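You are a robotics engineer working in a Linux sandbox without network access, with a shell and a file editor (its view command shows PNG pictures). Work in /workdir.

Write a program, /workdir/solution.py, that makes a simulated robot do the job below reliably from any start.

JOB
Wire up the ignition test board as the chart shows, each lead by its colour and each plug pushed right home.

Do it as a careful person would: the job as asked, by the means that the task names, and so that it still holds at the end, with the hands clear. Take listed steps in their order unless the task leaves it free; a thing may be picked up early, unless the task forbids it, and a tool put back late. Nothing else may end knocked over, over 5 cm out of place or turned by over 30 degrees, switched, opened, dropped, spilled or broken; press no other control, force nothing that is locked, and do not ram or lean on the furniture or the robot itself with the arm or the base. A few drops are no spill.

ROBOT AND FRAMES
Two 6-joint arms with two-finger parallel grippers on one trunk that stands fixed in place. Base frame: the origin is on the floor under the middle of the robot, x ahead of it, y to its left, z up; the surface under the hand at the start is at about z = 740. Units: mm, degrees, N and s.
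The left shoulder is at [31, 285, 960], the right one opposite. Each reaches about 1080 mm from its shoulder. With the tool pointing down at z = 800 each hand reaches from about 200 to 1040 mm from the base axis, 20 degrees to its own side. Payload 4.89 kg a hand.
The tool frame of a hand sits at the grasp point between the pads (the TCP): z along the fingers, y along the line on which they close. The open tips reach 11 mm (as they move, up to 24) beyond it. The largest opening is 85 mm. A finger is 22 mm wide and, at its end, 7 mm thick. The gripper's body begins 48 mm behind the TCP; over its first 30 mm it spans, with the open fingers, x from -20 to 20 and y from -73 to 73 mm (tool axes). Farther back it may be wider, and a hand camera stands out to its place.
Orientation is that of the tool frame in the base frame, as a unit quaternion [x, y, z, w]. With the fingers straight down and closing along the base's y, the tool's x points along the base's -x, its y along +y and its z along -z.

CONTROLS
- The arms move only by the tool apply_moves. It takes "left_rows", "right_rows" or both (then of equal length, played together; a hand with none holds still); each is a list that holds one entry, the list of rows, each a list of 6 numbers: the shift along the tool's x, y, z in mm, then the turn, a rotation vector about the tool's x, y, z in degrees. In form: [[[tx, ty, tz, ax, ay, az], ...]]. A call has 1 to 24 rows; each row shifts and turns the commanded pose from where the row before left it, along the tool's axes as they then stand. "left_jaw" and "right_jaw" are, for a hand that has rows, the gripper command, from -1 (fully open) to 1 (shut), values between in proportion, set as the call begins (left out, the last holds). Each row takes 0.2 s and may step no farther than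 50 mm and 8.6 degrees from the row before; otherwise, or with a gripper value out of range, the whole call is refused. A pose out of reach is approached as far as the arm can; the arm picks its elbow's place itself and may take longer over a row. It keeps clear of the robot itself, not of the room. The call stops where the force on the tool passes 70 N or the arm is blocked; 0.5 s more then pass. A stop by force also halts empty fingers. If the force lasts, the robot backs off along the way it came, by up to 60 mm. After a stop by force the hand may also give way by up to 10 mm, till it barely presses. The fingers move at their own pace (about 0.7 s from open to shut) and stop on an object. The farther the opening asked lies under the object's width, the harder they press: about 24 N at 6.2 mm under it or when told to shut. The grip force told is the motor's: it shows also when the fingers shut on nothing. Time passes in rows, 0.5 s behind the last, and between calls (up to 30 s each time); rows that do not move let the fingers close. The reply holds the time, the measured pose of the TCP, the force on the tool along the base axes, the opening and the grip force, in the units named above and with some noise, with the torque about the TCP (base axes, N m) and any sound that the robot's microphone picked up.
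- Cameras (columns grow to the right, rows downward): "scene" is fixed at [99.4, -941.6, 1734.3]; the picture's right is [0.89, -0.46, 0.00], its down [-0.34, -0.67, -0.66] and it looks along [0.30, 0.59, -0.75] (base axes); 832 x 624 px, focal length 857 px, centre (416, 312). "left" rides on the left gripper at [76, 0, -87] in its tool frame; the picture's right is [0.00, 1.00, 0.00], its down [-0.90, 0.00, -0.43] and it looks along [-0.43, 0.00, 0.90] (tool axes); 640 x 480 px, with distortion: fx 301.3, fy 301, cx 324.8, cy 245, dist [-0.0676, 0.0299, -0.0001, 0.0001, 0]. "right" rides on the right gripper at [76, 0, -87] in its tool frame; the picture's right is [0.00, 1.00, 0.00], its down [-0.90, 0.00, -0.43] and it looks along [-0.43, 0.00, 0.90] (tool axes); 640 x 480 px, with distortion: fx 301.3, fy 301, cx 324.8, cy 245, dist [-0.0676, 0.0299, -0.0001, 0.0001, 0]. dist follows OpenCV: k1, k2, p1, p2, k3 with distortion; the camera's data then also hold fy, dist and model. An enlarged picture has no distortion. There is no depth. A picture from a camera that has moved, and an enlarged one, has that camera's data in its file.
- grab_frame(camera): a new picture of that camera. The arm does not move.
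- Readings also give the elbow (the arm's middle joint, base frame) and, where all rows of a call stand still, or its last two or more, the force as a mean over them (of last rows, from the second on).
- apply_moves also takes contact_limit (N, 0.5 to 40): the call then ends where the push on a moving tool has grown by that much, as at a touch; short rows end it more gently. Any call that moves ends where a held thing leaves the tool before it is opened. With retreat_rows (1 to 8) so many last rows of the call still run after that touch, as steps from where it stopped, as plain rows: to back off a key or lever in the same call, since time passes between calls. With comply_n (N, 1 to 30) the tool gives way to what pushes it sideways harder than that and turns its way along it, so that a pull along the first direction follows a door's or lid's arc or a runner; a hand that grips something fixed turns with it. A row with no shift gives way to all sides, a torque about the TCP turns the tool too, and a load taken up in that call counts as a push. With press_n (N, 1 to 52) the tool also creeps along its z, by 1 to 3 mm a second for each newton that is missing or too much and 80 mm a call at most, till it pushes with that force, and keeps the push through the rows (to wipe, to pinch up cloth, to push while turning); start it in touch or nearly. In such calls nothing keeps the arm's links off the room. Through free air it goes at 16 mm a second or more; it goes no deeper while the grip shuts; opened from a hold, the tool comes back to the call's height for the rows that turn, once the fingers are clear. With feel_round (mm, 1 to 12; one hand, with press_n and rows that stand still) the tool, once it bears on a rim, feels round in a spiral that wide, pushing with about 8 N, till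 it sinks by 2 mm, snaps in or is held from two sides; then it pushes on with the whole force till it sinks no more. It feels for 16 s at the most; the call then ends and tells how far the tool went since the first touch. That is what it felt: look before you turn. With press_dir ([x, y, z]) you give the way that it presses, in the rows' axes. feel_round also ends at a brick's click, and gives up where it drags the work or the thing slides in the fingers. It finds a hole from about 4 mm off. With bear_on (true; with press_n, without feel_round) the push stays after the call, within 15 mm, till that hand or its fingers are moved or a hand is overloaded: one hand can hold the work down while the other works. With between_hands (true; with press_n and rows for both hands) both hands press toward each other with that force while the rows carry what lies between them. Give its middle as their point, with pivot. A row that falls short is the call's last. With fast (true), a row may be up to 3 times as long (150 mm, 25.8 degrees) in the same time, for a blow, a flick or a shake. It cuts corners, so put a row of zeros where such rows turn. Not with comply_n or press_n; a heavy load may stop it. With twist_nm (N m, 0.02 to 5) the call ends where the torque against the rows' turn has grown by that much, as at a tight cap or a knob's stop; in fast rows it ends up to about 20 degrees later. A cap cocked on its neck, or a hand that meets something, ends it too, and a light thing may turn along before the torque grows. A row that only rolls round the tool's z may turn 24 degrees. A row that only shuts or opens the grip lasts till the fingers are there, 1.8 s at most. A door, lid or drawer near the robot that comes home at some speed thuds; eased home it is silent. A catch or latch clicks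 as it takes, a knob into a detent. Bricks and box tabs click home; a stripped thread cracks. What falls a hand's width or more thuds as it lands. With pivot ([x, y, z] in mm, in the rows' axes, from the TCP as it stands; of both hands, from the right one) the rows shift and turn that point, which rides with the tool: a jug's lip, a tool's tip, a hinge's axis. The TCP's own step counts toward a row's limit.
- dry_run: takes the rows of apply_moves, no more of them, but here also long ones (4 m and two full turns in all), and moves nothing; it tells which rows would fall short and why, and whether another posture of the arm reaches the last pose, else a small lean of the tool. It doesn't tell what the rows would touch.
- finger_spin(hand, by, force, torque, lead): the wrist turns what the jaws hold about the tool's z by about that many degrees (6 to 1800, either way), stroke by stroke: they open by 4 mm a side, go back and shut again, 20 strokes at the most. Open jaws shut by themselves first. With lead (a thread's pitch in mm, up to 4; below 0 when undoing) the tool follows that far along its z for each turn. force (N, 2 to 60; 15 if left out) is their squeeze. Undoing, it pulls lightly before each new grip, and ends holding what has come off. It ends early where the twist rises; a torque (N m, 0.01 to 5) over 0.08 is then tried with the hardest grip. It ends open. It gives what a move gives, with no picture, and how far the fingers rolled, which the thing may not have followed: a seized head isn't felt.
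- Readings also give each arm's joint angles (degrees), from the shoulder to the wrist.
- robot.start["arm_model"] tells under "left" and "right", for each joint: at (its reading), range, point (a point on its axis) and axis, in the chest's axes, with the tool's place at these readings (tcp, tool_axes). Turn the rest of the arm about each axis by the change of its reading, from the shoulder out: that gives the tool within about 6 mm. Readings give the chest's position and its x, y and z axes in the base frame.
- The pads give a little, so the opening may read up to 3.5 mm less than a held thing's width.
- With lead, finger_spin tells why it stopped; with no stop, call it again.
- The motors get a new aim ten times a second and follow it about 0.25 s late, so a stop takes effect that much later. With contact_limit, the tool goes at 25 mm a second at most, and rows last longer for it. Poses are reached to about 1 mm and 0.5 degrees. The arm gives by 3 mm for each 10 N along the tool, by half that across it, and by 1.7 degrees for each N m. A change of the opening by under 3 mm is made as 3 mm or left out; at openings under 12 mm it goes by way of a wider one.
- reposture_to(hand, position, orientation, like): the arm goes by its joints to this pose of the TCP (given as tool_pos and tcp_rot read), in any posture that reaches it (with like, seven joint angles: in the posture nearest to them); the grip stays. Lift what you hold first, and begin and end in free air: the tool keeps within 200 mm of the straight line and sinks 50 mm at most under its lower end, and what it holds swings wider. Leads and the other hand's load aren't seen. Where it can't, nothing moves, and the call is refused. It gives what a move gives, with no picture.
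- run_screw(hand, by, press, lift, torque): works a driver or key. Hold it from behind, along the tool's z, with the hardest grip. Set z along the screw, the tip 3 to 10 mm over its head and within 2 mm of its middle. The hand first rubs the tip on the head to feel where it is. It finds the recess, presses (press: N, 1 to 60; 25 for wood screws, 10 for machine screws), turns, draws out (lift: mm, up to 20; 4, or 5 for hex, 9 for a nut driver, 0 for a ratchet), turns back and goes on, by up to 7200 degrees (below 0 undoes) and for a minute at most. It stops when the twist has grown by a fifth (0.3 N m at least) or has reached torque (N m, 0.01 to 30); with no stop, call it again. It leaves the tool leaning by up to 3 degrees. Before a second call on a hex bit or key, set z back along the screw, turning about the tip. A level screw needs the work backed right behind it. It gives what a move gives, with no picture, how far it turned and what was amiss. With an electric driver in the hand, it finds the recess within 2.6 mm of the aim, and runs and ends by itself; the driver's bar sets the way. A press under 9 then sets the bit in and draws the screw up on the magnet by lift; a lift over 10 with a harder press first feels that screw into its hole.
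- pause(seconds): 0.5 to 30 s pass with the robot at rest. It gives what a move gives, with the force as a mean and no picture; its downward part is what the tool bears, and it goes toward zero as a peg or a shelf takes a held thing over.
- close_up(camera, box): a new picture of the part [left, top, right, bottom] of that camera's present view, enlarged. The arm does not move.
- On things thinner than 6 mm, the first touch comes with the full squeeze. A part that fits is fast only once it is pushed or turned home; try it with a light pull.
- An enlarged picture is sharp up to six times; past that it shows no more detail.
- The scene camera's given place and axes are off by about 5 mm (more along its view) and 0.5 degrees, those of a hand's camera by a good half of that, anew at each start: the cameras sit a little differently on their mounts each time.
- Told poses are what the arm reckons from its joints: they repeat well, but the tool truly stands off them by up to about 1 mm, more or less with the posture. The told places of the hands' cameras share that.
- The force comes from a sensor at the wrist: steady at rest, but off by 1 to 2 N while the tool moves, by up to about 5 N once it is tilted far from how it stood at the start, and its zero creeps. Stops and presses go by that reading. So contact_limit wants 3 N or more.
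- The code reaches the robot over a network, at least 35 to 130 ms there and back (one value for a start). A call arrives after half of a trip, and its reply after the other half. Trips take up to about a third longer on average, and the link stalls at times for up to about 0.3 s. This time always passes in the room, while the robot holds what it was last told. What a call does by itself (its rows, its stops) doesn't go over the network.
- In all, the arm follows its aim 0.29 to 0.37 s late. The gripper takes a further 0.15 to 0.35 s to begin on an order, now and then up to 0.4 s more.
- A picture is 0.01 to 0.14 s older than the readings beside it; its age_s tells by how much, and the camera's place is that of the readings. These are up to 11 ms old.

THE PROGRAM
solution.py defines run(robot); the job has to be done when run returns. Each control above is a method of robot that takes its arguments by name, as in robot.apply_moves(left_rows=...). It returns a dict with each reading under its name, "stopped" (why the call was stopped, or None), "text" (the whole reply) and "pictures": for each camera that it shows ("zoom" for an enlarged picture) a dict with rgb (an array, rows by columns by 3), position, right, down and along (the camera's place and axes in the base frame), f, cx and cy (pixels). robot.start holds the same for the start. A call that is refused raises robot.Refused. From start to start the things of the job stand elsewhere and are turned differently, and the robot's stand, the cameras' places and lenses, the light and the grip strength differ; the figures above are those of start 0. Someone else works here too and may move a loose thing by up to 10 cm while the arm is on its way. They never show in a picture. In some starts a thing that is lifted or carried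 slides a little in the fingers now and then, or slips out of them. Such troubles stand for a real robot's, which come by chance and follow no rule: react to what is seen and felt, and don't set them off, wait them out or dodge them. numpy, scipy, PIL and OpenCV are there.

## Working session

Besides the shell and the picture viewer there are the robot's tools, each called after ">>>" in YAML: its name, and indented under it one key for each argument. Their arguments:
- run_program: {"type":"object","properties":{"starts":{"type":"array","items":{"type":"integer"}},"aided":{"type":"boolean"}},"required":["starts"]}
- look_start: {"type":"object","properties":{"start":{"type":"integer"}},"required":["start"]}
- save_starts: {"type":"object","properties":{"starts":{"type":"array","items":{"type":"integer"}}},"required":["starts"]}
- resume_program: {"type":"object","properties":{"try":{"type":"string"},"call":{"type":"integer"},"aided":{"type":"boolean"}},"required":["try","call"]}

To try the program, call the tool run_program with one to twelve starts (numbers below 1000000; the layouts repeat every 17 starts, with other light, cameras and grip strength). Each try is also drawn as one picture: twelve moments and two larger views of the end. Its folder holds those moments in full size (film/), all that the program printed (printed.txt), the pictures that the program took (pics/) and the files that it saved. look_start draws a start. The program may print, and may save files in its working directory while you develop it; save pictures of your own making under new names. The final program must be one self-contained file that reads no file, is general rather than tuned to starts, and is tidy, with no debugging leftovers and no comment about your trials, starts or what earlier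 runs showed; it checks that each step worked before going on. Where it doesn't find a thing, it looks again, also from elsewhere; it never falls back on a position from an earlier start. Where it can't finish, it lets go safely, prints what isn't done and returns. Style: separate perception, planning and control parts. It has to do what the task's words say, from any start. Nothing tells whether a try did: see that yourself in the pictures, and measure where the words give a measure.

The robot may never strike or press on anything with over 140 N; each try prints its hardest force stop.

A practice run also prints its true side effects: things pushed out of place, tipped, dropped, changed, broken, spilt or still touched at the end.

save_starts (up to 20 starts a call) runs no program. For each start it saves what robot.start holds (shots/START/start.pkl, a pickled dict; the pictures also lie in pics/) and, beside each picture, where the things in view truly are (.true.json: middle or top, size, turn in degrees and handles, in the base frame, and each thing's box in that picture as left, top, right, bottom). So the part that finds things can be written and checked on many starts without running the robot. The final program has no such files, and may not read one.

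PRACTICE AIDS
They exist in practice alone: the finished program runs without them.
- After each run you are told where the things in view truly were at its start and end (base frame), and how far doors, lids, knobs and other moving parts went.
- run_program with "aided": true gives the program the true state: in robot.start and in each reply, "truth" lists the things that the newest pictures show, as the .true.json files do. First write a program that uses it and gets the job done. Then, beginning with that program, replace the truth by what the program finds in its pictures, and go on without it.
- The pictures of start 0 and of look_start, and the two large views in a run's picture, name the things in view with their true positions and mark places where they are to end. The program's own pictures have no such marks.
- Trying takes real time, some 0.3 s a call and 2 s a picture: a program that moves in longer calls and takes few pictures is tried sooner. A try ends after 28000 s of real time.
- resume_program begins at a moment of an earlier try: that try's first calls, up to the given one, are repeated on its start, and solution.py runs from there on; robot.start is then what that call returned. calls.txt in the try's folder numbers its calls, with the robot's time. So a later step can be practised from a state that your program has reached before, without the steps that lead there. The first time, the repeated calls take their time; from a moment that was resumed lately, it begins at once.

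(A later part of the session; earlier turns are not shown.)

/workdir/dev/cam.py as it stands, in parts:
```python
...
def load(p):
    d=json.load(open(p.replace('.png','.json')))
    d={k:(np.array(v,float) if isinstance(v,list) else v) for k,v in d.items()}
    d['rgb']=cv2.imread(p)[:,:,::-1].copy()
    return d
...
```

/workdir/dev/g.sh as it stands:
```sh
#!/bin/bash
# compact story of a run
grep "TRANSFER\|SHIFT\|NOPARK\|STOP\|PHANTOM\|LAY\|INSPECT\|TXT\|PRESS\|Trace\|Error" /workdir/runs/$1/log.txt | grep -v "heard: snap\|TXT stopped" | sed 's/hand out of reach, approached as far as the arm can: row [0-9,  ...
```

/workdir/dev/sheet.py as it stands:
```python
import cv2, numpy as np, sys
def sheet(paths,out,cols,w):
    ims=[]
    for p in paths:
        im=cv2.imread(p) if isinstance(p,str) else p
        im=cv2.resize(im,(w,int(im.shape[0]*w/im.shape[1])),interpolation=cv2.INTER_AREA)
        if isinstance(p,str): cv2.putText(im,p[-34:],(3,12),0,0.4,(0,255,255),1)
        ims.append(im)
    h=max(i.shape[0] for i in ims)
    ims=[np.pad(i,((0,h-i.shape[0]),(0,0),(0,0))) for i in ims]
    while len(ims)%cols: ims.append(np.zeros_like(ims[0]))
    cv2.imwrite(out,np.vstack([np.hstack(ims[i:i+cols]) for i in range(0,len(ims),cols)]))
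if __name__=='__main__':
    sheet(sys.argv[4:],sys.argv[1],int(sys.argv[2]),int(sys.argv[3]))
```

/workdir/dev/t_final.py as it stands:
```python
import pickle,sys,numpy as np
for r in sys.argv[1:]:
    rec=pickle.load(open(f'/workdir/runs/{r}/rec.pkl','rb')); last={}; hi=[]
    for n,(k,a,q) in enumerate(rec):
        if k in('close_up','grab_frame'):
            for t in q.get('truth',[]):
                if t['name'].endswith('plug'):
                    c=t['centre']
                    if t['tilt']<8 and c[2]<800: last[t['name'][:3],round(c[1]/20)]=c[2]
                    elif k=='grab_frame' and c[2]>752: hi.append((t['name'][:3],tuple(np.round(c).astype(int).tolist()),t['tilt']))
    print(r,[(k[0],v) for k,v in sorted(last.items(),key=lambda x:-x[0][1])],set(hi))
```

>>> run_program:
  starts: [38,39,43,45,46,47,48,49,50,51]
  aided: true

```text
start 38: the program ran to its end; ended at 962 s after 595 calls; force stops 0; side effects: none; picture: runs/016_start38/film.png
truly, at the start (base frame, mm): yellow lead middle [303.0, 44.0, 742.0]; yellow plug middle [338.0, 201.0, 746.0], turned -6.0 degrees; yellow plug middle [252.0, -108.0, 746.0], turned 161.0 degrees; black lead middle [363.0, 102.0, 742.0]; black plug middle [371.0, 261.0, 746.0], turned 179.0 degrees; black plug middle [355.0, -58.0, 746.0], turned 177.0 degrees; blue lead middle [242.0, 178.0, 742.0]; blue plug middle [229.0, 337.0, 746.0], turned -175.0 degrees; blue plug middle [256.0, 18.0, 746.0], turned -175.0 degrees; green lead middle [288.0, -204.0, 742.0]; green plug middle [305.0, -45.0, 746.0], turned 174.0 degrees; green plug middle [271.0, -363.0, 746.0], turned 174.0 degrees; red lead middle [348.0, -267.0, 742.0]; red plug middle [389.0, -112.0, 746.0], turned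 165.0 degrees; red plug middle [307.0, -421.0, 746.0], turned 165.0 degrees; wiring chart middle [722.0, -20.0, 873.0], turned -91.0 degrees
truly, at the end (base frame, mm): yellow lead middle [476.0, 177.0, 807.0]; yellow plug middle [481.0, 165.0, 791.0], turned 8.0 degrees; yellow plug middle [481.0, 250.0, 791.0], turned -128.0 degrees; black lead middle [506.0, 52.0, 857.0]; black plug middle [482.0, 131.0, 791.0], turned -10.0 degrees; black plug middle [481.0, 10.0, 791.0], turned 21.0 degrees; blue lead middle [489.0, -1.0, 808.0]; blue plug middle [481.0, 85.0, 791.0], turned 19.0 degrees; blue plug middle [481.0, -80.0, 791.0], turned -77.0 degrees; green lead middle [494.0, -163.0, 880.0]; green plug middle [481.0, -120.0, 791.0], turned 13.0 degrees; green plug middle [481.0, -210.0, 791.0], turned -124.0 degrees; red lead middle [496.0, -326.0, 870.0]; red plug middle [481.0, -250.0, 791.0], turned -24.0 degrees; red plug middle [481.0, -355.0, 791.0], turned 166.0 degrees; scrap tray middle [445.0, 625.0, 754.0], turned -90.0 degrees
Not done: the plug in SWITCH OFF wasn't seen to be home
[595 t962 p189] cpu 74 MB 375 T 10 S 2 P 5

start 39: the program ran to its end; ended at 797 s after 485 calls; force stops 0; side effects: none; picture: runs/016_start39/film.png
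truly, at the start (base frame, mm): yellow lead middle [372.0, 202.0, 742.0]; yellow plug middle [357.0, 361.0, 746.0], turned -175.0 degrees; yellow plug middle [385.0, 44.0, 746.0], turned -176.0 degrees; black lead middle [391.0, 253.0, 744.0]; black plug middle [411.0, 411.0, 746.0], turned -2.0 degrees; black plug middle [325.0, 113.0, 746.0], turned 144.0 degrees; blue lead middle [312.0, 269.0, 742.0]; blue plug middle [348.0, 425.0, 746.0], turned 167.0 degrees; blue plug middle [276.0, 113.0, 746.0], turned 167.0 degrees; green lead middle [300.0, -145.0, 743.0]; green plug middle [341.0, 11.0, 746.0], turned -12.0 degrees; green plug middle [269.0, -302.0, 746.0], turned 179.0 degrees; red lead middle [290.0, -180.0, 742.0]; red plug middle [262.0, -25.0, 746.0], turned -172.0 degrees; red plug middle [313.0, -335.0, 746.0], turned -1.0 degrees; wiring chart middle [757.0, -44.0, 873.0], turned -90.0 degrees
truly, at the end (base frame, mm): yellow lead middle [508.0, 258.0, 874.0]; yellow plug middle [481.0, 300.0, 791.0], turned 17.0 degrees; yellow plug middle [481.0, 215.0, 791.0], turned -180.0 degrees; black lead middle [508.0, 107.0, 869.0]; black plug middle [481.0, 175.0, 791.0], turned 16.0 degrees; black plug middle [481.0, 60.0, 791.0], turned -136.0 degrees; blue lead middle [498.0, 39.0, 862.0]; blue plug middle [481.0, 135.0, 791.0], turned -2.0 degrees; blue plug middle [481.0, -30.0, 791.0], turned -162.0 degrees; green lead middle [509.0, -116.0, 873.0]; green plug middle [481.0, -70.0, 791.0], turned 18.0 degrees; green plug middle [481.0, -160.0, 791.0], turned 166.0 degrees; red lead middle [477.0, -219.0, 830.0]; red plug middle [481.0, -305.0, 791.0], turned 11.0 degrees; red plug middle [481.0, -200.0, 791.0], turned 171.0 degrees; scrap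 tray middle [445.0, 675.0, 754.0], turned -90.0 degrees
All five leads are plugged in as the chart shows.
[485 t797 p148] cpu 54 MB 361 T 10 S 0 P 1

start 43: the program ran to its end; ended at 722 s after 484 calls; force stops 0; side effects: none; picture: runs/016_start43/film.png
truly, at the start (base frame, mm): yellow lead middle [460.0, 54.0, 742.0]; yellow plug middle [451.0, 214.0, 746.0], turned -177.0 degrees; yellow plug middle [468.0, -105.0, 746.0], turned -177.0 degrees; black lead middle [361.0, 145.0, 742.0]; black plug middle [349.0, 304.0, 746.0], turned -176.0 degrees; black plug middle [374.0, -15.0, 746.0], turned -175.0 degrees; blue lead middle [308.0, 85.0, 742.0]; blue plug middle [295.0, 245.0, 746.0], turned -175.0 degrees; blue plug middle [321.0, -74.0, 746.0], turned -175.0 degrees; green lead middle [392.0, -293.0, 743.0]; green plug middle [385.0, -134.0, 746.0], turned 1.0 degrees; green plug middle [396.0, -452.0, 746.0], turned 177.0 degrees; red lead middle [404.0, -336.0, 742.0]; red plug middle [450.0, -182.0, 746.0], turned 164.0 degrees; red plug middle [356.0, -489.0, 746.0], turned -18.0 degrees; wiring chart middle [789.0, -216.0, 873.0], turned -96.0 degrees
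truly, at the end (base frame, mm): yellow lead middle [537.0, 194.0, 834.0]; yellow plug middle [531.0, 115.0, 791.0], turned -10.0 degrees; black lead middle [562.0, 3.0, 866.0]; black plug middle [531.0, 75.0, 791.0], turned 2.0 degrees; black plug middle [531.0, -40.0, 791.0], turned -141.0 degrees; blue lead middle [546.0, -62.0, 862.0]; blue plug middle [531.0, 35.0, 791.0], turned 3.0 degrees; blue plug middle [531.0, -130.0, 791.0], turned 169.0 degrees; green lead middle [524.0, -256.0, 818.0]; green plug middle [531.0, -260.0, 791.0], turned 14.0 degrees; green plug middle [531.0, -170.0, 791.0], turned 139.0 degrees; red lead middle [528.0, -383.0, 815.0]; red plug middle [531.0, -405.0, 791.0], turned -29.0 degrees; red plug middle [531.0, -300.0, 791.0], turned -115.0 degrees; scrap tray middle [495.0, 575.0, 754.0], turned -90.0 degrees; base gasket middle [370.0, -808.0, 760.0], turned -90.0 degrees
All five leads are plugged in as the chart shows.
[484 t722 p153] cpu 53 MB 373 T 10 S 1 P 0

start 45: the program ran to its end; ended at 825 s after 544 calls; force stops 0; side effects: none; picture: runs/016_start45/film.png
truly, at the start (base frame, mm): yellow lead middle [392.0, 175.0, 742.0]; yellow plug middle [420.0, 333.0, 746.0], turned 170.0 degrees; yellow plug middle [364.0, 18.0, 746.0], turned 170.0 degrees; black lead middle [233.0, 82.0, 742.0]; black plug middle [228.0, 242.0, 746.0], turned -178.0 degrees; black plug middle [238.0, -78.0, 746.0], turned -178.0 degrees; blue lead middle [246.0, 246.0, 742.0]; blue plug middle [254.0, 405.0, 746.0], turned 177.0 degrees; blue plug middle [247.0, 85.0, 746.0], turned 2.0 degrees; green lead middle [365.0, -208.0, 742.0]; green plug middle [397.0, -51.0, 746.0], turned 168.0 degrees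; green plug middle [332.0, -365.0, 746.0], turned 168.0 degrees; red lead middle [269.0, -221.0, 742.0]; red plug middle [312.0, -67.0, 746.0], turned 164.0 degrees; red plug middle [226.0, -375.0, 746.0], turned 165.0 degrees; wiring chart middle [732.0, 78.0, 873.0], turned -96.0 degrees
truly, at the end (base frame, mm): yellow lead middle [480.0, 229.0, 806.0]; yellow plug middle [481.0, 215.0, 791.0], turned 17.0 degrees; yellow plug middle [481.0, 300.0, 791.0], turned -93.0 degrees; black lead middle [501.0, 120.0, 875.0]; black plug middle [481.0, 175.0, 791.0], turned 26.0 degrees; black plug middle [481.0, 60.0, 791.0], turned 179.0 degrees; blue lead middle [514.0, 42.0, 844.0]; blue plug middle [481.0, 135.0, 791.0], turned 29.0 degrees; blue plug middle [481.0, -30.0, 791.0], turned -170.0 degrees; green lead middle [463.0, -150.0, 824.0]; green plug middle [481.0, -160.0, 791.0], turned -2.0 degrees; green plug middle [481.0, -70.0, 791.0], turned 154.0 degrees; red lead middle [472.0, -232.0, 846.0]; red plug middle [481.0, -305.0, 791.0], turned -18.0 degrees; red plug middle [481.0, -200.0, 791.0], turned -118.0 degrees; scrap tray middle [445.0, 675.0, 754.0], turned -90.0 degrees
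All five leads are plugged in as the chart shows.
[544 t825 p165] cpu 59 MB 373 T 12 S 2 P 2

start 46: the program ran to its end; ended at 714 s after 457 calls; force stops 0; side effects: none; picture: runs/016_start46/film.png
truly, at the start (base frame, mm): yellow lead middle [431.0, 111.0, 742.0]; yellow plug middle [436.0, 271.0, 746.0], turned 178.0 degrees; yellow plug middle [427.0, -49.0, 746.0], turned 178.0 degrees; black lead middle [434.0, 180.0, 748.0]; black plug middle [458.0, 338.0, 746.0], turned -4.0 degrees; black plug middle [380.0, 33.0, 747.0], turned -159.0 degrees; blue lead middle [383.0, 220.0, 742.0]; blue plug middle [366.0, 379.0, 746.0], turned 6.0 degrees; blue plug middle [398.0, 60.0, 746.0], turned -174.0 degrees; green lead middle [457.0, -222.0, 742.0]; green plug middle [489.0, -65.0, 746.0], turned 169.0 degrees; green plug middle [425.0, -379.0, 746.0], turned 169.0 degrees; red lead middle [355.0, -182.0, 742.0]; red plug middle [366.0, -22.0, 746.0], turned 176.0 degrees; red plug middle [345.0, -341.0, 746.0], turned 176.0 degrees; wiring chart middle [874.0, -35.0, 873.0], turned -90.0 degrees
truly, at the end (base frame, mm): yellow lead middle [608.0, 254.0, 873.0]; yellow plug middle [581.0, 300.0, 791.0], turned -18.0 degrees; yellow plug middle [581.0, 215.0, 791.0], turned 169.0 degrees; black lead middle [584.0, 148.0, 822.0]; black plug middle [581.0, 60.0, 791.0], turned 15.0 degrees; black plug middle [581.0, 175.0, 791.0], turned 165.0 degrees; blue lead middle [602.0, 37.0, 849.0]; blue plug middle [581.0, 135.0, 791.0], turned 10.0 degrees; blue plug middle [581.0, -30.0, 791.0], turned -171.0 degrees; green lead middle [565.0, -151.0, 822.0]; green plug middle [581.0, -160.0, 791.0], turned -6.0 degrees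; green plug middle [581.0, -70.0, 791.0], turned 163.0 degrees; red lead middle [593.0, -277.0, 869.0]; red plug middle [581.0, -200.0, 791.0], turned -3.0 degrees; red plug middle [581.0, -305.0, 791.0], turned 158.0 degrees; base gasket middle [420.0, -708.0, 760.0], turned -90.0 degrees
All five leads are plugged in as the chart shows.
[457 t714 p149] cpu 52 MB 360 T 10 S 0 P 0

start 47: the program ran to its end; ended at 795 s after 522 calls; force stops 0; side effects: none; picture: runs/016_start47/film.png
truly, at the start (base frame, mm): yellow lead middle [352.0, 101.0, 742.0]; yellow plug middle [375.0, 259.0, 746.0], turned -9.0 degrees; yellow plug middle [328.0, -57.0, 746.0], turned 172.0 degrees; black lead middle [334.0, 242.0, 744.0]; black plug middle [370.0, 397.0, 746.0], turned -14.0 degrees; black plug middle [297.0, 87.0, 746.0], turned 166.0 degrees; blue lead middle [307.0, 179.0, 742.0]; blue plug middle [270.0, 329.0, 746.0], turned 5.0 degrees; blue plug middle [350.0, 30.0, 749.0], turned 175.0 degrees; green lead middle [378.0, -157.0, 742.0]; green plug middle [387.0, 3.0, 746.0], turned 177.0 degrees; green plug middle [369.0, -316.0, 746.0], turned 177.0 degrees; red lead middle [318.0, -300.0, 742.0]; red plug middle [341.0, -142.0, 746.0], turned 172.0 degrees; red plug middle [295.0, -458.0, 746.0], turned 172.0 degrees; wiring chart middle [754.0, -63.0, 873.0], turned -98.0 degrees
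truly, at the end (base frame, mm): yellow lead middle [452.0, 239.0, 857.0]; yellow plug middle [481.0, 215.0, 791.0], turned -62.0 degrees; yellow plug middle [481.0, 300.0, 791.0], turned -135.0 degrees; black lead middle [500.0, 98.0, 868.0]; black plug middle [481.0, 175.0, 791.0], turned 14.0 degrees; black plug middle [481.0, 60.0, 791.0], turned 165.0 degrees; blue lead middle [504.0, 47.0, 862.0]; blue plug middle [481.0, 135.0, 791.0], turned 40.0 degrees; blue plug middle [481.0, -30.0, 791.0], turned -176.0 degrees; green lead middle [471.0, -153.0, 826.0]; green plug middle [481.0, -160.0, 791.0], turned -15.0 degrees; green plug middle [481.0, -70.0, 791.0], turned -165.0 degrees; red lead middle [469.0, -225.0, 855.0]; red plug middle [481.0, -305.0, 791.0], turned 0.0 degrees; red plug middle [481.0, -200.0, 791.0], turned -116.0 degrees; scrap tray middle [445.0, 675.0, 754.0], turned -90.0 degrees
All five leads are plugged in as the chart shows.
[522 t795 p167] cpu 61 MB 380 T 10 S 2 P 0

start 48: the program ran to its end; ended at 849 s after 526 calls; force stops 0; side effects: none; picture: runs/016_start48/film.png
truly, at the start (base frame, mm): yellow lead middle [423.0, 81.0, 742.0]; yellow plug middle [422.0, 241.0, 746.0], turned -180.0 degrees; yellow plug middle [423.0, -79.0, 746.0], turned -180.0 degrees; black lead middle [324.0, 200.0, 742.0]; black plug middle [290.0, 354.0, 746.0], turned -169.0 degrees; black plug middle [348.0, 45.0, 746.0], turned -179.0 degrees; blue lead middle [323.0, 241.0, 743.0]; blue plug middle [352.0, 398.0, 746.0], turned -10.0 degrees; blue plug middle [296.0, 83.0, 746.0], turned 175.0 degrees; green lead middle [358.0, -209.0, 742.0]; green plug middle [323.0, -53.0, 746.0], turned -167.0 degrees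; green plug middle [394.0, -365.0, 746.0], turned -167.0 degrees; red lead middle [417.0, -137.0, 742.0]; red plug middle [416.0, 23.0, 746.0], turned -180.0 degrees; red plug middle [419.0, -296.0, 746.0], turned -180.0 degrees; wiring chart middle [729.0, -67.0, 873.0], turned -96.0 degrees
truly, at the end (base frame, mm): yellow lead middle [516.0, 265.0, 867.0]; yellow plug middle [481.0, 300.0, 791.0], turned 45.0 degrees; yellow plug middle [481.0, 215.0, 791.0], turned 179.0 degrees; black lead middle [516.0, 106.0, 863.0]; black plug middle [481.0, 175.0, 791.0], turned 16.0 degrees; black plug middle [481.0, 60.0, 791.0], turned -135.0 degrees; blue lead middle [505.0, 41.0, 858.0]; blue plug middle [481.0, 135.0, 791.0], turned 13.0 degrees; blue plug middle [481.0, -30.0, 791.0], turned -164.0 degrees; green lead middle [509.0, -117.0, 873.0]; green plug middle [481.0, -70.0, 791.0], turned -6.0 degrees; green plug middle [481.0, -160.0, 791.0], turned 179.0 degrees; red lead middle [500.0, -277.0, 865.0]; red plug middle [481.0, -200.0, 791.0], turned 1.0 degrees; red plug middle [481.0, -305.0, 791.0], turned 120.0 degrees; scrap tray middle [445.0, 675.0, 754.0], turned -90.0 degrees
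All five leads are plugged in as the chart shows.
[526 t849 p161] cpu 61 MB 371 T 10 S 3 P 0

start 49: the program ran to its end; ended at 797 s after 515 calls; force stops 0; side effects: none; picture: runs/016_start49/film.png
truly, at the start (base frame, mm): yellow lead middle [396.0, 156.0, 742.0]; yellow plug middle [405.0, 316.0, 746.0], turned 177.0 degrees; yellow plug middle [387.0, -4.0, 746.0], turned 177.0 degrees; black lead middle [347.0, 263.0, 742.0]; black plug middle [341.0, 423.0, 746.0], turned -178.0 degrees; black plug middle [354.0, 103.0, 746.0], turned -178.0 degrees; blue lead middle [264.0, 234.0, 742.0]; blue plug middle [303.0, 389.0, 746.0], turned 166.0 degrees; blue plug middle [225.0, 79.0, 746.0], turned 166.0 degrees; green lead middle [334.0, -144.0, 742.0]; green plug middle [287.0, 8.0, 746.0], turned -163.0 degrees; green plug middle [382.0, -297.0, 746.0], turned -163.0 degrees; red lead middle [317.0, -292.0, 742.0]; red plug middle [261.0, -141.0, 746.0], turned -160.0 degrees; red plug middle [372.0, -442.0, 746.0], turned -160.0 degrees; wiring chart middle [741.0, -27.0, 873.0], turned -91.0 degrees
truly, at the end (base frame, mm): yellow lead middle [470.0, 219.0, 823.0]; yellow plug middle [481.0, 215.0, 791.0], turned 11.0 degrees; yellow plug middle [481.0, 300.0, 791.0], turned -174.0 degrees; black lead middle [512.0, 136.0, 827.0]; black plug middle [481.0, 175.0, 791.0], turned 15.0 degrees; black plug middle [481.0, 60.0, 791.0], turned 6.0 degrees; blue lead middle [492.0, 46.0, 811.0]; blue plug middle [481.0, 135.0, 791.0], turned -11.0 degrees; blue plug middle [481.0, -30.0, 791.0], turned -133.0 degrees; green lead middle [515.0, -115.0, 868.0]; green plug middle [481.0, -70.0, 791.0], turned 0.0 degrees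; green plug middle [481.0, -160.0, 791.0], turned 177.0 degrees; red lead middle [466.0, -223.0, 837.0]; red plug middle [481.0, -305.0, 791.0], turned -5.0 degrees; red plug middle [481.0, -200.0, 791.0], turned -121.0 degrees; scrap tray middle [445.0, 675.0, 754.0], turned -90.0 degrees
All five leads are plugged in as the chart shows.
[515 t797 p161] cpu 58 MB 372 T 11 S 1 P 1

start 50: the program ran to its end; ended at 701 s after 494 calls; force stops 0; side effects: none; picture: runs/016_start50/film.png
truly, at the start (base frame, mm): yellow lead middle [455.0, 134.0, 742.0]; yellow plug middle [457.0, 289.0, 746.0], turned -13.0 degrees; yellow plug middle [455.0, -20.0, 746.0], turned 170.0 degrees; black lead middle [466.0, 229.0, 744.0]; black plug middle [519.0, 380.0, 746.0], turned -17.0 degrees; black plug middle [409.0, 79.0, 746.0], turned 159.0 degrees; blue lead middle [357.0, 209.0, 742.0]; blue plug middle [332.0, 367.0, 746.0], turned -171.0 degrees; blue plug middle [382.0, 51.0, 746.0], turned -171.0 degrees; green lead middle [470.0, -312.0, 742.0]; green plug middle [470.0, -152.0, 746.0], turned -180.0 degrees; green plug middle [471.0, -472.0, 746.0], turned -180.0 degrees; red lead middle [359.0, -304.0, 742.0]; red plug middle [385.0, -146.0, 746.0], turned 171.0 degrees; red plug middle [333.0, -462.0, 746.0], turned 171.0 degrees; wiring chart middle [817.0, -97.0, 873.0], turned -90.0 degrees
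truly, at the end (base frame, mm): yellow lead middle [582.0, 168.0, 857.0]; yellow plug middle [581.0, 250.0, 791.0], turned -13.0 degrees; yellow plug middle [581.0, 165.0, 791.0], turned 178.0 degrees; black lead middle [605.0, 49.0, 867.0]; black plug middle [581.0, 125.0, 791.0], turned 16.0 degrees; black plug middle [581.0, 10.0, 791.0], turned -165.0 degrees; blue lead middle [580.0, 29.0, 842.0]; blue plug middle [581.0, -80.0, 791.0], turned 14.0 degrees; blue plug middle [581.0, 85.0, 791.0], turned 178.0 degrees; green lead middle [610.0, -167.0, 873.0]; green plug middle [581.0, -120.0, 791.0], turned 0.0 degrees; green plug middle [581.0, -210.0, 791.0], turned 178.0 degrees; red lead middle [584.0, -272.0, 821.0]; red plug middle [581.0, -355.0, 791.0], turned 5.0 degrees; red plug middle [581.0, -250.0, 791.0], turned -178.0 degrees; scrap tray middle [545.0, 625.0, 754.0], turned -90.0 degrees
All five leads are plugged in as the chart shows.
[494 t701 p157] cpu 53 MB 369 T 10 S 1 P 0

start 51: the program ran to its end; ended at 672 s after 455 calls; force stops 0; side effects: none; picture: runs/016_start51/film.png
truly, at the start (base frame, mm): yellow lead middle [470.0, 137.0, 742.0]; yellow plug middle [470.0, 297.0, 746.0], turned 180.0 degrees; yellow plug middle [469.0, -23.0, 746.0], turned 180.0 degrees; black lead middle [412.0, 112.0, 742.0]; black plug middle [420.0, 271.0, 746.0], turned 177.0 degrees; black plug middle [404.0, -48.0, 746.0], turned 177.0 degrees; blue lead middle [359.0, 59.0, 742.0]; blue plug middle [379.0, 218.0, 746.0], turned 173.0 degrees; blue plug middle [340.0, -99.0, 746.0], turned 173.0 degrees; green lead middle [447.0, -297.0, 742.0]; green plug middle [466.0, -138.0, 746.0], turned 173.0 degrees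; green plug middle [428.0, -456.0, 746.0], turned 173.0 degrees; red lead middle [396.0, -298.0, 742.0]; red plug middle [416.0, -139.0, 746.0], turned 173.0 degrees; red plug middle [375.0, -456.0, 746.0], turned 173.0 degrees; wiring chart middle [818.0, -119.0, 873.0], turned -94.0 degrees
truly, at the end (base frame, mm): yellow lead middle [604.0, 204.0, 876.0]; yellow plug middle [581.0, 250.0, 791.0], turned -14.0 degrees; yellow plug middle [581.0, 165.0, 791.0], turned -177.0 degrees; black lead middle [584.0, 99.0, 818.0]; black plug middle [581.0, 10.0, 791.0], turned 14.0 degrees; black plug middle [581.0, 125.0, 791.0], turned -176.0 degrees; blue lead middle [570.0, 23.0, 834.0]; blue plug middle [581.0, -80.0, 791.0], turned 38.0 degrees; blue plug middle [581.0, 85.0, 791.0], turned -177.0 degrees; green lead middle [563.0, -200.0, 824.0]; green plug middle [581.0, -210.0, 791.0], turned 0.0 degrees; green plug middle [581.0, -120.0, 791.0], turned 157.0 degrees; red lead middle [585.0, -269.0, 826.0]; red plug middle [581.0, -355.0, 791.0], turned 15.0 degrees; red plug middle [581.0, -250.0, 791.0], turned -179.0 degrees; scrap tray middle [545.0, 625.0, 754.0], turned -90.0 degrees
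All five leads are plugged in as the chart shows.
[455 t672 p147] cpu 52 MB 363 T 10 S 0 P 0
```

```bash
cd /workdir && dev/g.sh 016_start38; grep -E "  push|standing|PRESS|held|watch|line_up|FEEL|TRANSFER bla" runs/016_start38/log.txt | awk '/TRANSFER black/{f=1} f' | cut -c1-230 | head -60; python dev/t_final.py $(ls runs | grep '^016')
```

```text
[30 t52 p15] TRANSFER green [ 607. -209.6 7.3] yaw-96 tilt0 s0.62 REGULATOR AC c0.38 right 45 60
[67 t118 p24] PRESS_DOWN -51.4/-2/o22 -3.7/-1/o22 -3.7/-1/o8 -3.7/-1/o8 -2.2/21/o6 -2.1/26/o6 -2.6/3/o6 -1.6/-2/o22 -49.5/-2/ => True
[77 t133 p29] TRANSFER green [ 310. -159.7 8.3] yaw165 tilt5 s0.57 STATOR CHARGE c0.00 right 45 0 => True
[115 t194 p41] TRANSFER red [368.3 -93.5 7.3] yaw75 tilt-0 s0.51 REGULATOR DC c0.47 right 45 -15 => True
[154 t260 p53] SHIFT red [ 657.9 -148.6 -16.5] open 25 to [ 596.5 -146.2 -13.5] yaw27>33 cost0.25
[190 t331 p61] TRANSFER red [ 546.2 -161. 7.3] yaw154 tilt0 s0.54 BATTERY PLUS c0.00 right 52 -30 => True
[243 t414 p83] TRANSFER black [ -4.3 -110.1 7.3] yaw87 tilt0 s0.45 CDI KEY c0.48 left 45 0
[282 t479 p94] TXT heard: pop
[288 t490 p94] PRESS_DOWN -52.9/-0/o19 -5.0/2/o19 -4.1/2/o19 -6.7/-1/o7 -4.7/7/o7 -4.3/30/o7 -4.3/35/o8 -4.5/7/o7 -4.8/1/o22  => True
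[308 t518 p104] INSPECT ['CDI KEY']
[315 t525 p108] TRANSFER black [293.3 -83.8 7.4] yaw-63 tilt0 s0.44 SWITCH OFF c0.00 left 45 0 => True
[358 t597 p120] TRANSFER yellow [ 56.2 -144.1 7.4] yaw84 tilt-0 s0.52 CDI COIL c0.35 left 45 0
[402 t666 p131] PRESS_DOWN -51.8/0/o22 -3.6/2/o19 -3.9/1/o19 -4.0/2/o19 -4.1/2/o8 -4.1/1/o8 -1.8/18/o7 -1.7/24/o7 -1.6/30/o7  => True
[412 t680 p136] TRANSFER yellow [ 268.4 -145.2 7.3] yaw-147 tilt-0 s0.48 COIL IN c0.00 left 45 15 => True
[450 t740 p148] TRANSFER blue [ -80.6 -250.6 7.3] yaw95 tilt-0 s0.67 CDI PULSE c0.53 left 45 30
[497 t815 p157] PRESS_DOWN -51.4/1/o22 -3.6/2/o19 -4.0/2/o19 -4.0/2/o8 -4.0/2/o8 5.3/4/o12 5.4/9/o12 5.5/14/o12 5.7/20/o12 5. => True
[507 t829 p162] TRANSFER blue [ 264.8 -191.4 7.3] yaw170 tilt0 s0.59 STATOR PULSE c0.00 right 45 0 => True
[580 t939 p183] PRESS_DOWN -52.1/1/o20 -4.1/1/o20 -4.2/1/o6 -4.2/1/o6 0.7/12/o6 0.8/17/o6 0.9/22/o6 1.0/29/o6 0.4/3/o6 1.2/1/
[594 t959 p189] INSPECT ['SWITCH OFF']
[243 t414 p83] TRANSFER black [  -4.3 -110.1    7.3] yaw87 tilt0 s0.45 CDI KEY c0.48 left 45 0
[262 t455 p88]   held black [478.9 127.5 826.2] yaw170 tilt85 s0.45 d [-1.2 -0.   2.1] dtip [-3.2  0.3  2.1]  err[-0.7  1.6 -1.8] truetilt85
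[262 t455 p88]   watch True True offs [('left', array([-0.2, -0.3, -0.3])), ('right', array([1.9, 1.3, 0.8]))] 110 43
[265 t457 p90]   held black [480.2 127.2 809.7] yaw133 tilt89 s0.47 d [ 0.2  0.5 -0.3] dtip [-0.1  0.5 -0.3]  err[-0.8  1.2 -2.3] truetilt90
[269 t459 p92]   held black [480.  126.2 810.5] yaw-15 tilt89 s0.47 d [ 0.2 -0.1 -0.2] dtip [ 0.5 -0.4 -0.2]  err[-0.9  2.1 -2.5] truetilt90
[269 t459 p92]   line_up True miss [ 0.2 -0.5  3.7]
[273 t467 p92]   push True False -1.6/1 4.2/6 8.2/16 10.8/17* F [ 1.8  3.6 17.1]
[278 t472 p94]   standing black -1.25  err[-0.9  1.6 -2.3] truetilt89
[288 t490 p94]   PRESS_DOWN -52.9/-0/o19 -5.0/2/o19 -4.1/2/o19 -6.7/-1/o7 -4.7/7/o7 -4.3/30/o7 -4.3/35/o8 -4.5/7/o7 -4.8/1/o22 -50.9/0/o22
[290 t490 p96]   standing black None  err[-0.9 -4.4 -3.3] truetilt89
[294 t498 p97]   standing black None  err[-1.9 -4.4 -2.3] truetilt90
[296 t500 p98]   standing black None  err[-0.9 -4.4 -2.3] truetilt90
[298 t504 p99]   standing black None  err[-0.9 -4.4 -2.3] truetilt90
[300 t506 p100]   standing black None  err[-0.9 -4.4 -2.3] truetilt90
[302 t510 p101]   standing green 0.5  err[-0.7  1.6 -1.3] truetilt90
[304 t512 p102]   standing green 0.5  err[-0.6  1.6 -1.3] truetilt89
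[306 t514 p103]   standing red 0.25  err[-0.6  1.6 -1.3] truetilt90
[308 t518 p104]   standing red -0.5  err[-0.5  1.6 -1.3] truetilt89
[315 t525 p108] TRANSFER black [293.3 -83.8   7.4] yaw-63 tilt0 s0.44 SWITCH OFF c0.00 left 45 0
[334 t562 p113]   held black [479.5  11.2 823. ] yaw168 tilt89 s0.53 d [-0.9  0.6 -1.6] dtip [-1.2  0.6 -1.6]  err[-0.6  1.2 -2. ] truetilt89
[334 t562 p113]   watch True True offs [('left', array([-0.2, -0.3, -0.4])), ('right', array([1.7, 1.2, 0.7]))] 110 43
[338 t566 p115]   held black [480.4  12.  810. ] yaw146 tilt90 s0.50 d [ 0.2  0.4 -0.1] dtip [ 0.1  0.4 -0.1]  err[-0.6  2.  -2. ] truetilt90
[338 t566 p115]   line_up True miss [0.1 0.4 3.2]
[345 t578 p115]   push True True -2.2/1 3.8/6 7.3/13 12.2/10* 12.1/16 12.2/20 12.3/27 F [-2.2  6.1 26.7]
[350 t583 p117]   standing black -1.0  err[-0.8  1.6 -1.3] truetilt89
[374 t627 p125]   watch False True offs [('left', array([-0.1, -0.2, -0.2]))] 120 43
[378 t630 p127]   held yellow [478.7 168.1 826.1] yaw-160 tilt88 s0.72 d [-1.3  1.1  1.6] dtip [-2.   0.8  1.6]  err[-1.4  2.1 -1.9] truetilt87
[378 t630 p127]   watch True True offs [('left', array([-0.1, -0.3, -0.2])), ('right', array([1.5, 2.3, 0.8]))] 128 33
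[381 t632 p129]   held yellow [480.1 166.9 810.2] yaw-80 tilt89 s0.66 d [ 0.2 -0.2  0.1] dtip [ 0.2 -0.3  0.1]  err[-0.9  1.8 -1.8] truetilt89
[381 t632 p129]   line_up True miss [ 0.1 -0.   3.5]
[385 t640 p129]   push True False -1.5/1 3.9/7 7.6/16 11.7/13* F [-0.2  2.7 12.9]
[390 t645 p131]   standing yellow -0.5  err[-0.9  1.6 -1.3] truetilt89
[402 t666 p131]   PRESS_DOWN -51.8/0/o22 -3.6/2/o19 -3.9/1/o19 -4.0/2/o19 -4.1/2/o8 -4.1/1/o8 -1.8/18/o7 -1.7/24/o7 -1.6/30/o7 -2.5/5/o6 -1.4/1/o22 -49.7/0/o22
[404 t666 p133]   standing yellow -0.75  err[-0.9  1.6 -1.3] truetilt89
[428 t708 p141]   held yellow [480.4 253.1 824.3] yaw-155 tilt87 s0.69 d [ 0.4  1.  -0.8] dtip [-0.5  0.4 -0.7]  err[-0.9  2.  -2.7] truetilt87
[428 t708 p141]   watch True True offs [('left', array([-0.1, -0.1, -0.3])), ('right', array([1.8, 1.9, 0.8]))] 125 43
[431 t710 p143]   held yellow [480.  252.5 810.4] yaw-91 tilt89 s0.69 d [-0.   0.4  0.4] dtip [-0.   0.4  0.4]  err[-1.   1.4 -1.6] truetilt89
[431 t710 p143]   line_up True miss [0.  0.6 3.6]
[437 t721 p143]   push True True -1.8/2 5.4/6 10.9/9* 11.5/13 11.5/20 11.5/25 F [-0.2  3.5 25.4]
[442 t726 p145]   standing yellow -0.5  err[-1.   1.6 -1.3] truetilt90
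[465 t768 p151]   watch False True offs [] 140 43
[467 t770 p151]   watch False True offs [] 150 43
[471 t776 p153]   held blue [478.8  86.7 826.1] yaw-144 tilt88 s0.61 d [-1.6  0.2  1.7] dtip [-2.4 -0.4  1.8]  err[-1.5  1.6 -1.9] truetilt87
[471 t776 p153]   watch True True offs [('left', array([-0.3, -0. , -0.5])), ('right', array([2. , 2. , 0.5]))] 128 43
[474 t778 p155]   held blue [480.5  86.8 810.1] yaw-54 tilt90 s0.63 d [ 0.3  0.  -0. ] dtip [ 0.3  0.1 -0. ]  err[-0.5  0.8 -1.9] truetilt90
[474 t778 p155]   line_up True miss [0.4 0.1 3.4]
[477 t785 p155]   push True False -1.3/2 4.9/6 11.0/10* F [-0.8  4.1  9.5]
[482 t789 p157]   standing blue -0.25  err[-0.9  1.6 -1.3] truetilt90
[497 t815 p157]   PRESS_DOWN -51.4/1/o22 -3.6/2/o19 -4.0/2/o19 -4.0/2/o8 -4.0/2/o8 5.3/4/o12 5.4/9/o12 5.5/14/o12 5.7/20/o12 5.8/25/o12 9.1/23/o12 10.5/26/o12 10.5/4/o12 11.1/3/o22 -36.8/1/o22
[499 t815 p159]   standing blue -0.75  err[-0.9  1.6 -1.3] truetilt89
[523 t859 p167]   watch False True offs [('right', array([-0.2,  0.1, -0.4]))] -110 43
[527 t863 p169]   held blue [482.9 -77.6 822.6] yaw176 tilt74 s0.57 d [ 2.7  0.6 -2.5] dtip [-3.7  1.  -1.6]  err[ 1.3  0.5 -3.1] truetilt87
[527 t863 p169]   watch True True offs [('right', array([-0.2,  0.1, -0.4])), ('left', array([ 0.4, -0.6,  0.4]))] -120 43
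[533 t868 p171]   held blue [475.7 -78.2 810. ] yaw2 tilt77 s0.66 d [-4.1  0.5  0.6] dtip [1.4 0.3 1.3]  err[-1.   0.9 -1.8] truetilt78
[538 t873 p173]   held blue [480.7 -78.7 809.9] yaw51 tilt90 s0.51 d [ 0.5  0.3 -0. ] dtip [ 0.8  0.3 -0. ]  err[-1.3  1.4 -2.1] truetilt88
[538 t873 p173]   line_up True miss [ 0.6 -0.1  3.1]
[544 t884 p173]   push True True -1.2/-2 5.5/3 7.5/13 11.6/12* 11.6/17 11.7/23 F [-4.4 -6.1 22.7]
[549 t889 p175]   standing blue -0.75  err[-0.7  1.6 -1.3] truetilt89
[553 t898 p176]   standing yellow 0.0  err[-1.   1.6 -1.3] truetilt90
[555 t900 p177]   standing yellow 0.25  err[-0.9  1.6 -1.3] truetilt89
016_start38 [('yel', 791.0), ('yel', 791.0), ('bla', 791.0), ('bla', 792.0), ('blu', 791.0), ('bla', 791.0), ('blu', 791.0), ('gre', 791.0), ('gre', 791.0), ('red', 791.0), ('red', 791.0)] set()
016_start39 [('yel', 791.0), ('yel', 791.0), ('bla', 791.0), ('blu', 791.0), ('bla', 791.0), ('blu', 791.0), ('gre', 791.0), ('gre', 791.0), ('red', 791.0), ('red', 791.0)] set()
016_start43 [('yel', 791.0), ('yel', 791.0), ('bla', 791.0), ('blu', 791.0), ('bla', 791.0), ('blu', 791.0), ('gre', 791.0), ('gre', 791.0), ('red', 791.0), ('red', 791.0)] set()
016_start45 [('yel', 791.0), ('yel', 791.0), ('bla', 791.0), ('blu', 791.0), ('bla', 791.0), ('blu', 791.0), ('gre', 791.0), ('gre', 791.0), ('red', 791.0), ('red', 791.0)] set()
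016_start46 [('yel', 791.0), ('yel', 791.0), ('bla', 791.0), ('blu', 791.0), ('bla', 791.0), ('blu', 791.0), ('gre', 791.0), ('gre', 791.0), ('red', 791.0), ('red', 791.0)] set()
016_start47 [('yel', 791.0), ('yel', 791.0), ('bla', 791.0), ('blu', 791.0), ('bla', 791.0), ('blu', 791.0), ('gre', 791.0), ('gre', 791.0), ('red', 791.0), ('red', 791.0)] set()
016_start48 [('yel', 791.0), ('yel', 791.0), ('bla', 791.0), ('blu', 791.0), ('bla', 791.0), ('blu', 791.0), ('gre', 791.0), ('gre', 791.0), ('red', 791.0), ('red', 791.0)] set()
016_start49 [('yel', 791.0), ('yel', 791.0), ('bla', 791.0), ('blu', 791.0), ('bla', 791.0), ('blu', 791.0), ('gre', 791.0), ('gre', 791.0), ('red', 791.0), ('red', 791.0)] set()
016_start50 [('yel', 791.0), ('yel', 791.0), ('bla', 791.0), ('blu', 791.0), ('bla', 791.0), ('blu', 791.0), ('gre', 791.0), ('gre', 791.0), ('red', 791.0), ('red', 791.0)] set()
016_start51 [('yel', 791.0), ('yel', 791.0), ('bla', 791.0), ('blu', 791.0), ('bla', 791.0), ('blu', 791.0), ('gre', 791.0), ('gre', 791.0), ('red', 791.0), ('red', 791.0)] set()
```

View /workdir/runs/016_start38/film.png

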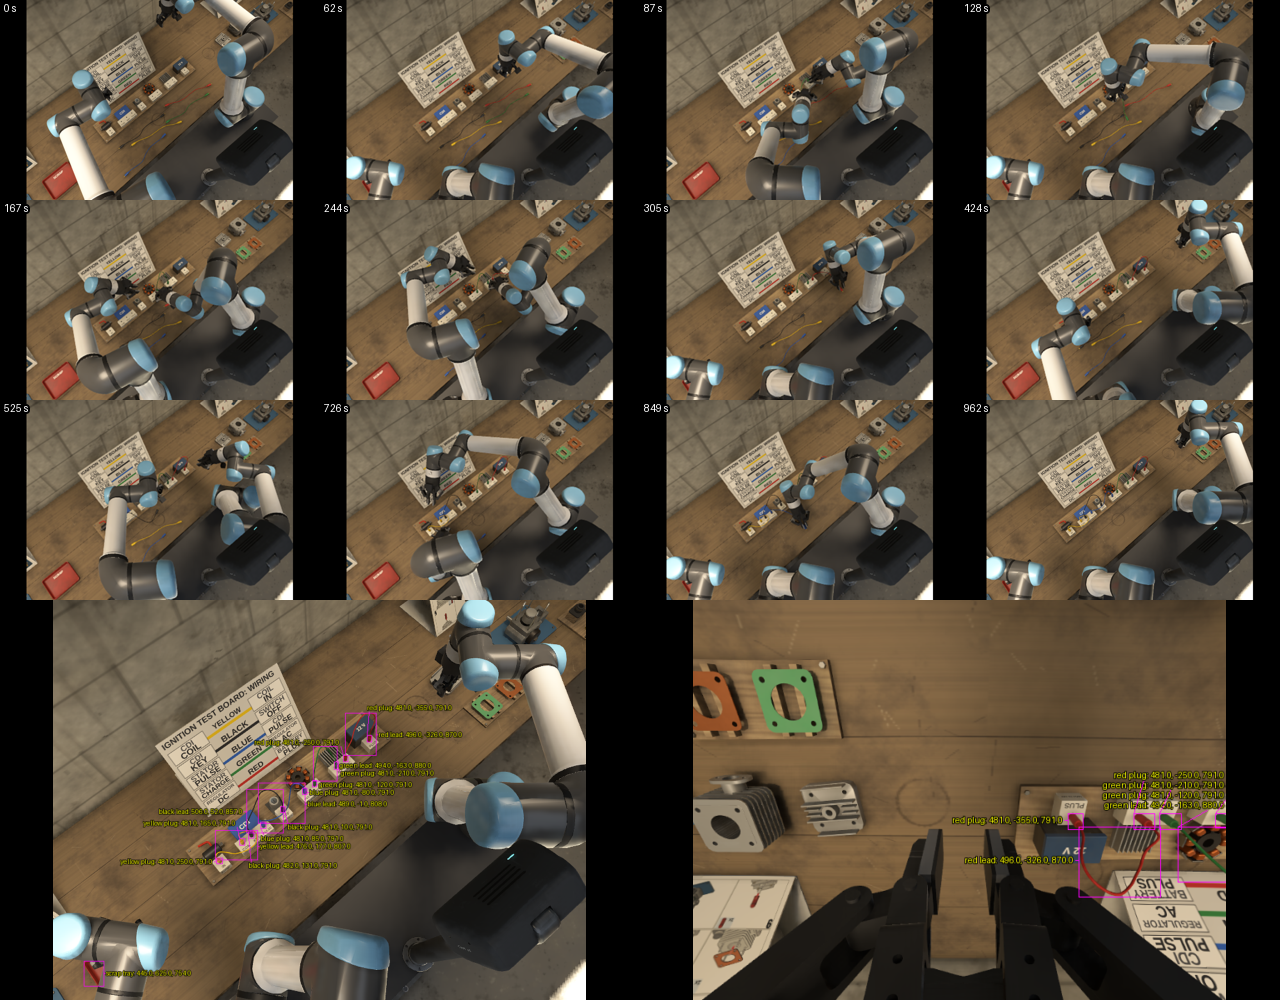

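```bash
cd /workdir && python - <<'E'
import pickle,numpy as np
from scipy.spatial.transform import Rotation
np.set_printoptions(precision=1,suppress=True,linewidth=200)
rec=pickle.load(open('/workdir/runs/016_start38/rec.pkl','rb'))
for n in list(range(272,289))+list(range(484,497)):
    k,a,q=rec[n]
    if k!='apply_moves': continue
    h='left' if 'left_rows' in a else 'right'
    R=Rotation.from_quat(q[h+'_tcp_rot']).as_matrix(); p=np.array(q[h+'_tool_pos'])
    print(n,h,p,'corner',p+R@[11,0,23.7],np.array(q[h+'_ft_force']),q[h+'_opening'],q[h+'_grip_force'],[l for l in q['text'].splitlines() if l.startswith('heard')])
E
sed -n '/^\[549/,$p' runs/016_start38/log.txt | cut -c1-200; cat dev/pics.py | head -20
```

```text
272 left [460.  125.8 810.1] corner [471.7 125.8 786.8] [ 0.6  3.4 15.8] 12.3 43.9 []
273 left [459.8 125.8 807.6] corner [471.5 125.8 784.2] [ 1.8  3.6 17.1] 12.3 43.4 ['heard: snap']
274 left [460.1 125.8 807.9] corner [471.5 125.9 784.4] [1.7 2.1 1.9] 12.3 43.4 []
275 left [460.1 125.8 807.9] corner [471.5 125.9 784.4] [0.5 2.2 1.1] 21.9 0.0 []
276 left [417.5 125.8 842.5] corner [428.9 125.9 819. ] [ 0.9  1.9 -0.1] 21.9 0.1 []
279 left [449.4 126.1 884.9] corner [451.8 126.1 858.9] [ 0.2  1.  -0.1] 18.9 0.0 []
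280 left [476.2 126.  837. ] corner [478.6 126.  811. ] [0.  1.1 1.8] 18.9 0.2 []
281 left [476.5 126.9 836.1] corner [478.9 126.9 810.1] [0.  1.3 1.6] 18.9 0.1 []
282 left [478.5 129.1 838.7] corner [481.  129.2 812.7] [ 1.   3.4 -0.9] 7.2 1.9 ['heard: pop']
283 left [475.8 128.3 836.7] corner [478.1 128.4 810.7] [-4.1  6.1  7.1] 7.2 3.2 []
284 left [475.6 128.4 836.3] corner [478.1 128.7 810.3] [-8.2  9.4 29.9] 7.2 3.9 []
285 left [475.5 128.4 836.3] corner [478.1 128.7 810.3] [-8.9  9.8 34.7] 7.5 4.2 []
286 left [475.8 128.7 836.5] corner [478.1 128.9 810.5] [-5.9  8.2  6.6] 7.2 3.1 []
287 left [475.7 129.2 836.8] corner [477.9 129.5 810.8] [0.2 1.5 0.6] 21.6 0.0 []
288 left [449.1 126.6 882.9] corner [451.4 126.6 856.9] [0.4 1.2 0.5] 21.6 0.1 []
484 left [477.9  84.5 836.6] corner [479.9  85.8 810.6] [-0.7  1.5  2.1] 18.9 0.5 []
485 left [477.2  85.  837. ] corner [479.2  86.3 811. ] [-0.3  1.6  1.9] 18.9 0.1 []
486 left [477.2  84.9 837. ] corner [479.2  86.2 811. ] [-0.1  1.4  1.8] 8.1 0.7 []
487 left [477.2  84.9 837. ] corner [479.2  86.2 811. ] [-0.2  1.3  1.8] 7.5 0.0 []
488 left [477.1  84.9 827.7] corner [479.1  86.  801.7] [-0.3  1.8  4.3] 12.3 29.4 []
489 left [477.   84.8 827.6] corner [479.1  86.  801.6] [-0.9  2.3  9.4] 12.3 29.3 []
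490 left [477.2  84.4 827.5] corner [479.3  85.6 801.5] [-1.1  2.4 13.7] 12.0 29.8 []
491 left [477.3  84.3 827.3] corner [479.5  85.4 801.3] [-2.2  0.9 20.5] 12.0 28.8 []
492 left [477.4  84.1 827.2] corner [479.7  85.2 801.2] [-2.8  1.2 25.3] 12.0 29.2 []
493 left [477.6  84.2 823.9] corner [479.9  85.3 797.9] [-2.3  1.6 23.3] 12.0 25.9 []
494 left [477.7  84.3 822.5] corner [480.   85.4 796.5] [-2.9  1.8 26.4] 12.0 25.2 []
495 left [477.8  84.4 822.5] corner [480.   85.4 796.5] [ 2.2 -0.2  3.8] 12.0 25.7 []
496 left [477.1  84.9 821.9] corner [479.1  86.1 795.9] [-0.4  1.9  2.6] 21.9 0.1 []
[549 t889 p175]   standing blue -0.75  err[-0.7  1.6 -1.3] truetilt89
[551 t895 p175] TRANSFER -> True
[551 t895 p175]   stepped {'green': 0, 'red': 0, 'black': 0, 'yellow': 0, 'blue': 0} 74
[553 t898 p176]   standing yellow 0.0  err[-1.   1.6 -1.3] truetilt90
[555 t900 p177]   standing yellow 0.25  err[-0.9  1.6 -1.3] truetilt89
[557 t902 p178]   standing black None  err[-1.9 -4.4 -1.3] truetilt90
[557 t902 p178]   nogo left [405.7  83.6 939.8] 30 38 at [394.3 126.6 940.3]
[560 t908 p179]   standing black None  err[-1.9 -4.4 -1.3] truetilt90
[562 t911 p180]   standing black None  err[-1.9 -4.4 -1.3] truetilt90
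[564 t914 p181]   standing black -2.0  err[-1.9 -4.4 -1.3] truetilt90
[566 t916 p182]   standing blue 0.75  err[-0.9  1.6 -1.3] truetilt89
[568 t918 p183]   standing black 2.25  err[-0.8  1.6 -1.3] truetilt90
[580 t939 p183]   PRESS_DOWN -52.1/1/o20 -4.1/1/o20 -4.2/1/o6 -4.2/1/o6 0.7/12/o6 0.8/17/o6 0.9/22/o6 1.0/29/o6 0.4/3/o6 1.2/1/o22 -46.6/0/o22
[583 t942 p184]   standing black 2.75  err[-0.8  1.6 -1.3] truetilt88
[583 t942 p184]   nogo right [394.3 -78.5 939.8] 0 38 at [ 380.7 -519.3 1028.8]
[586 t949 p185]   standing blue 0.75  err[-0.7  1.6 -1.3] truetilt89
[588 t951 p186]   standing green 0.25  err[-0.7  1.6 -1.3] truetilt90
[590 t953 p187]   standing green 0.75  err[-0.6  1.6 -1.3] truetilt89
[592 t955 p188]   standing red 0.5  err[-0.6  1.6 -1.3] truetilt90
[592 t955 p188]   nogo right [ 394.5 -353.5  939.8] 0 38 at [ 393.9 -248.6  939.7]
[592 t955 p188]   nogo left [ 394.5 -353.5  939.8] 0 38 at [ 379.8  519.9 1029.9]
[594 t959 p189]   standing red -1.0  err[-0.5  1.6 -1.3] truetilt89
[594 t959 p189] INSPECT ['SWITCH OFF']
[595 t962 p189] cpu 74 MB 375
import sys,glob,pickle,os
sys.path.insert(0,'/workdir/dev')
from sheet import sheet
def picfiles(run):
    fs=sorted(f for f in glob.glob(f'/workdir/runs/{run}/pics/*.png') if not os.path.basename(f).startswith('000_'))
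    return sorted(fs,key=lambda f:int(os.path.basename(f).split('_')[0]))
if __name__=='__main__':
    fs=picfiles(sys.argv[1]); sheet([fs[int(p)-1] for p in sys.argv[4:]],'/workdir/dev/s1.png',int(sys.argv[2]),int(sys.argv[3]))
```

```bash
cd /workdir && python dev/pics.py 016_start38 4 380 93 94 95 96 178 179 180 181 182 183 184 185
```

```text
(no output)
```

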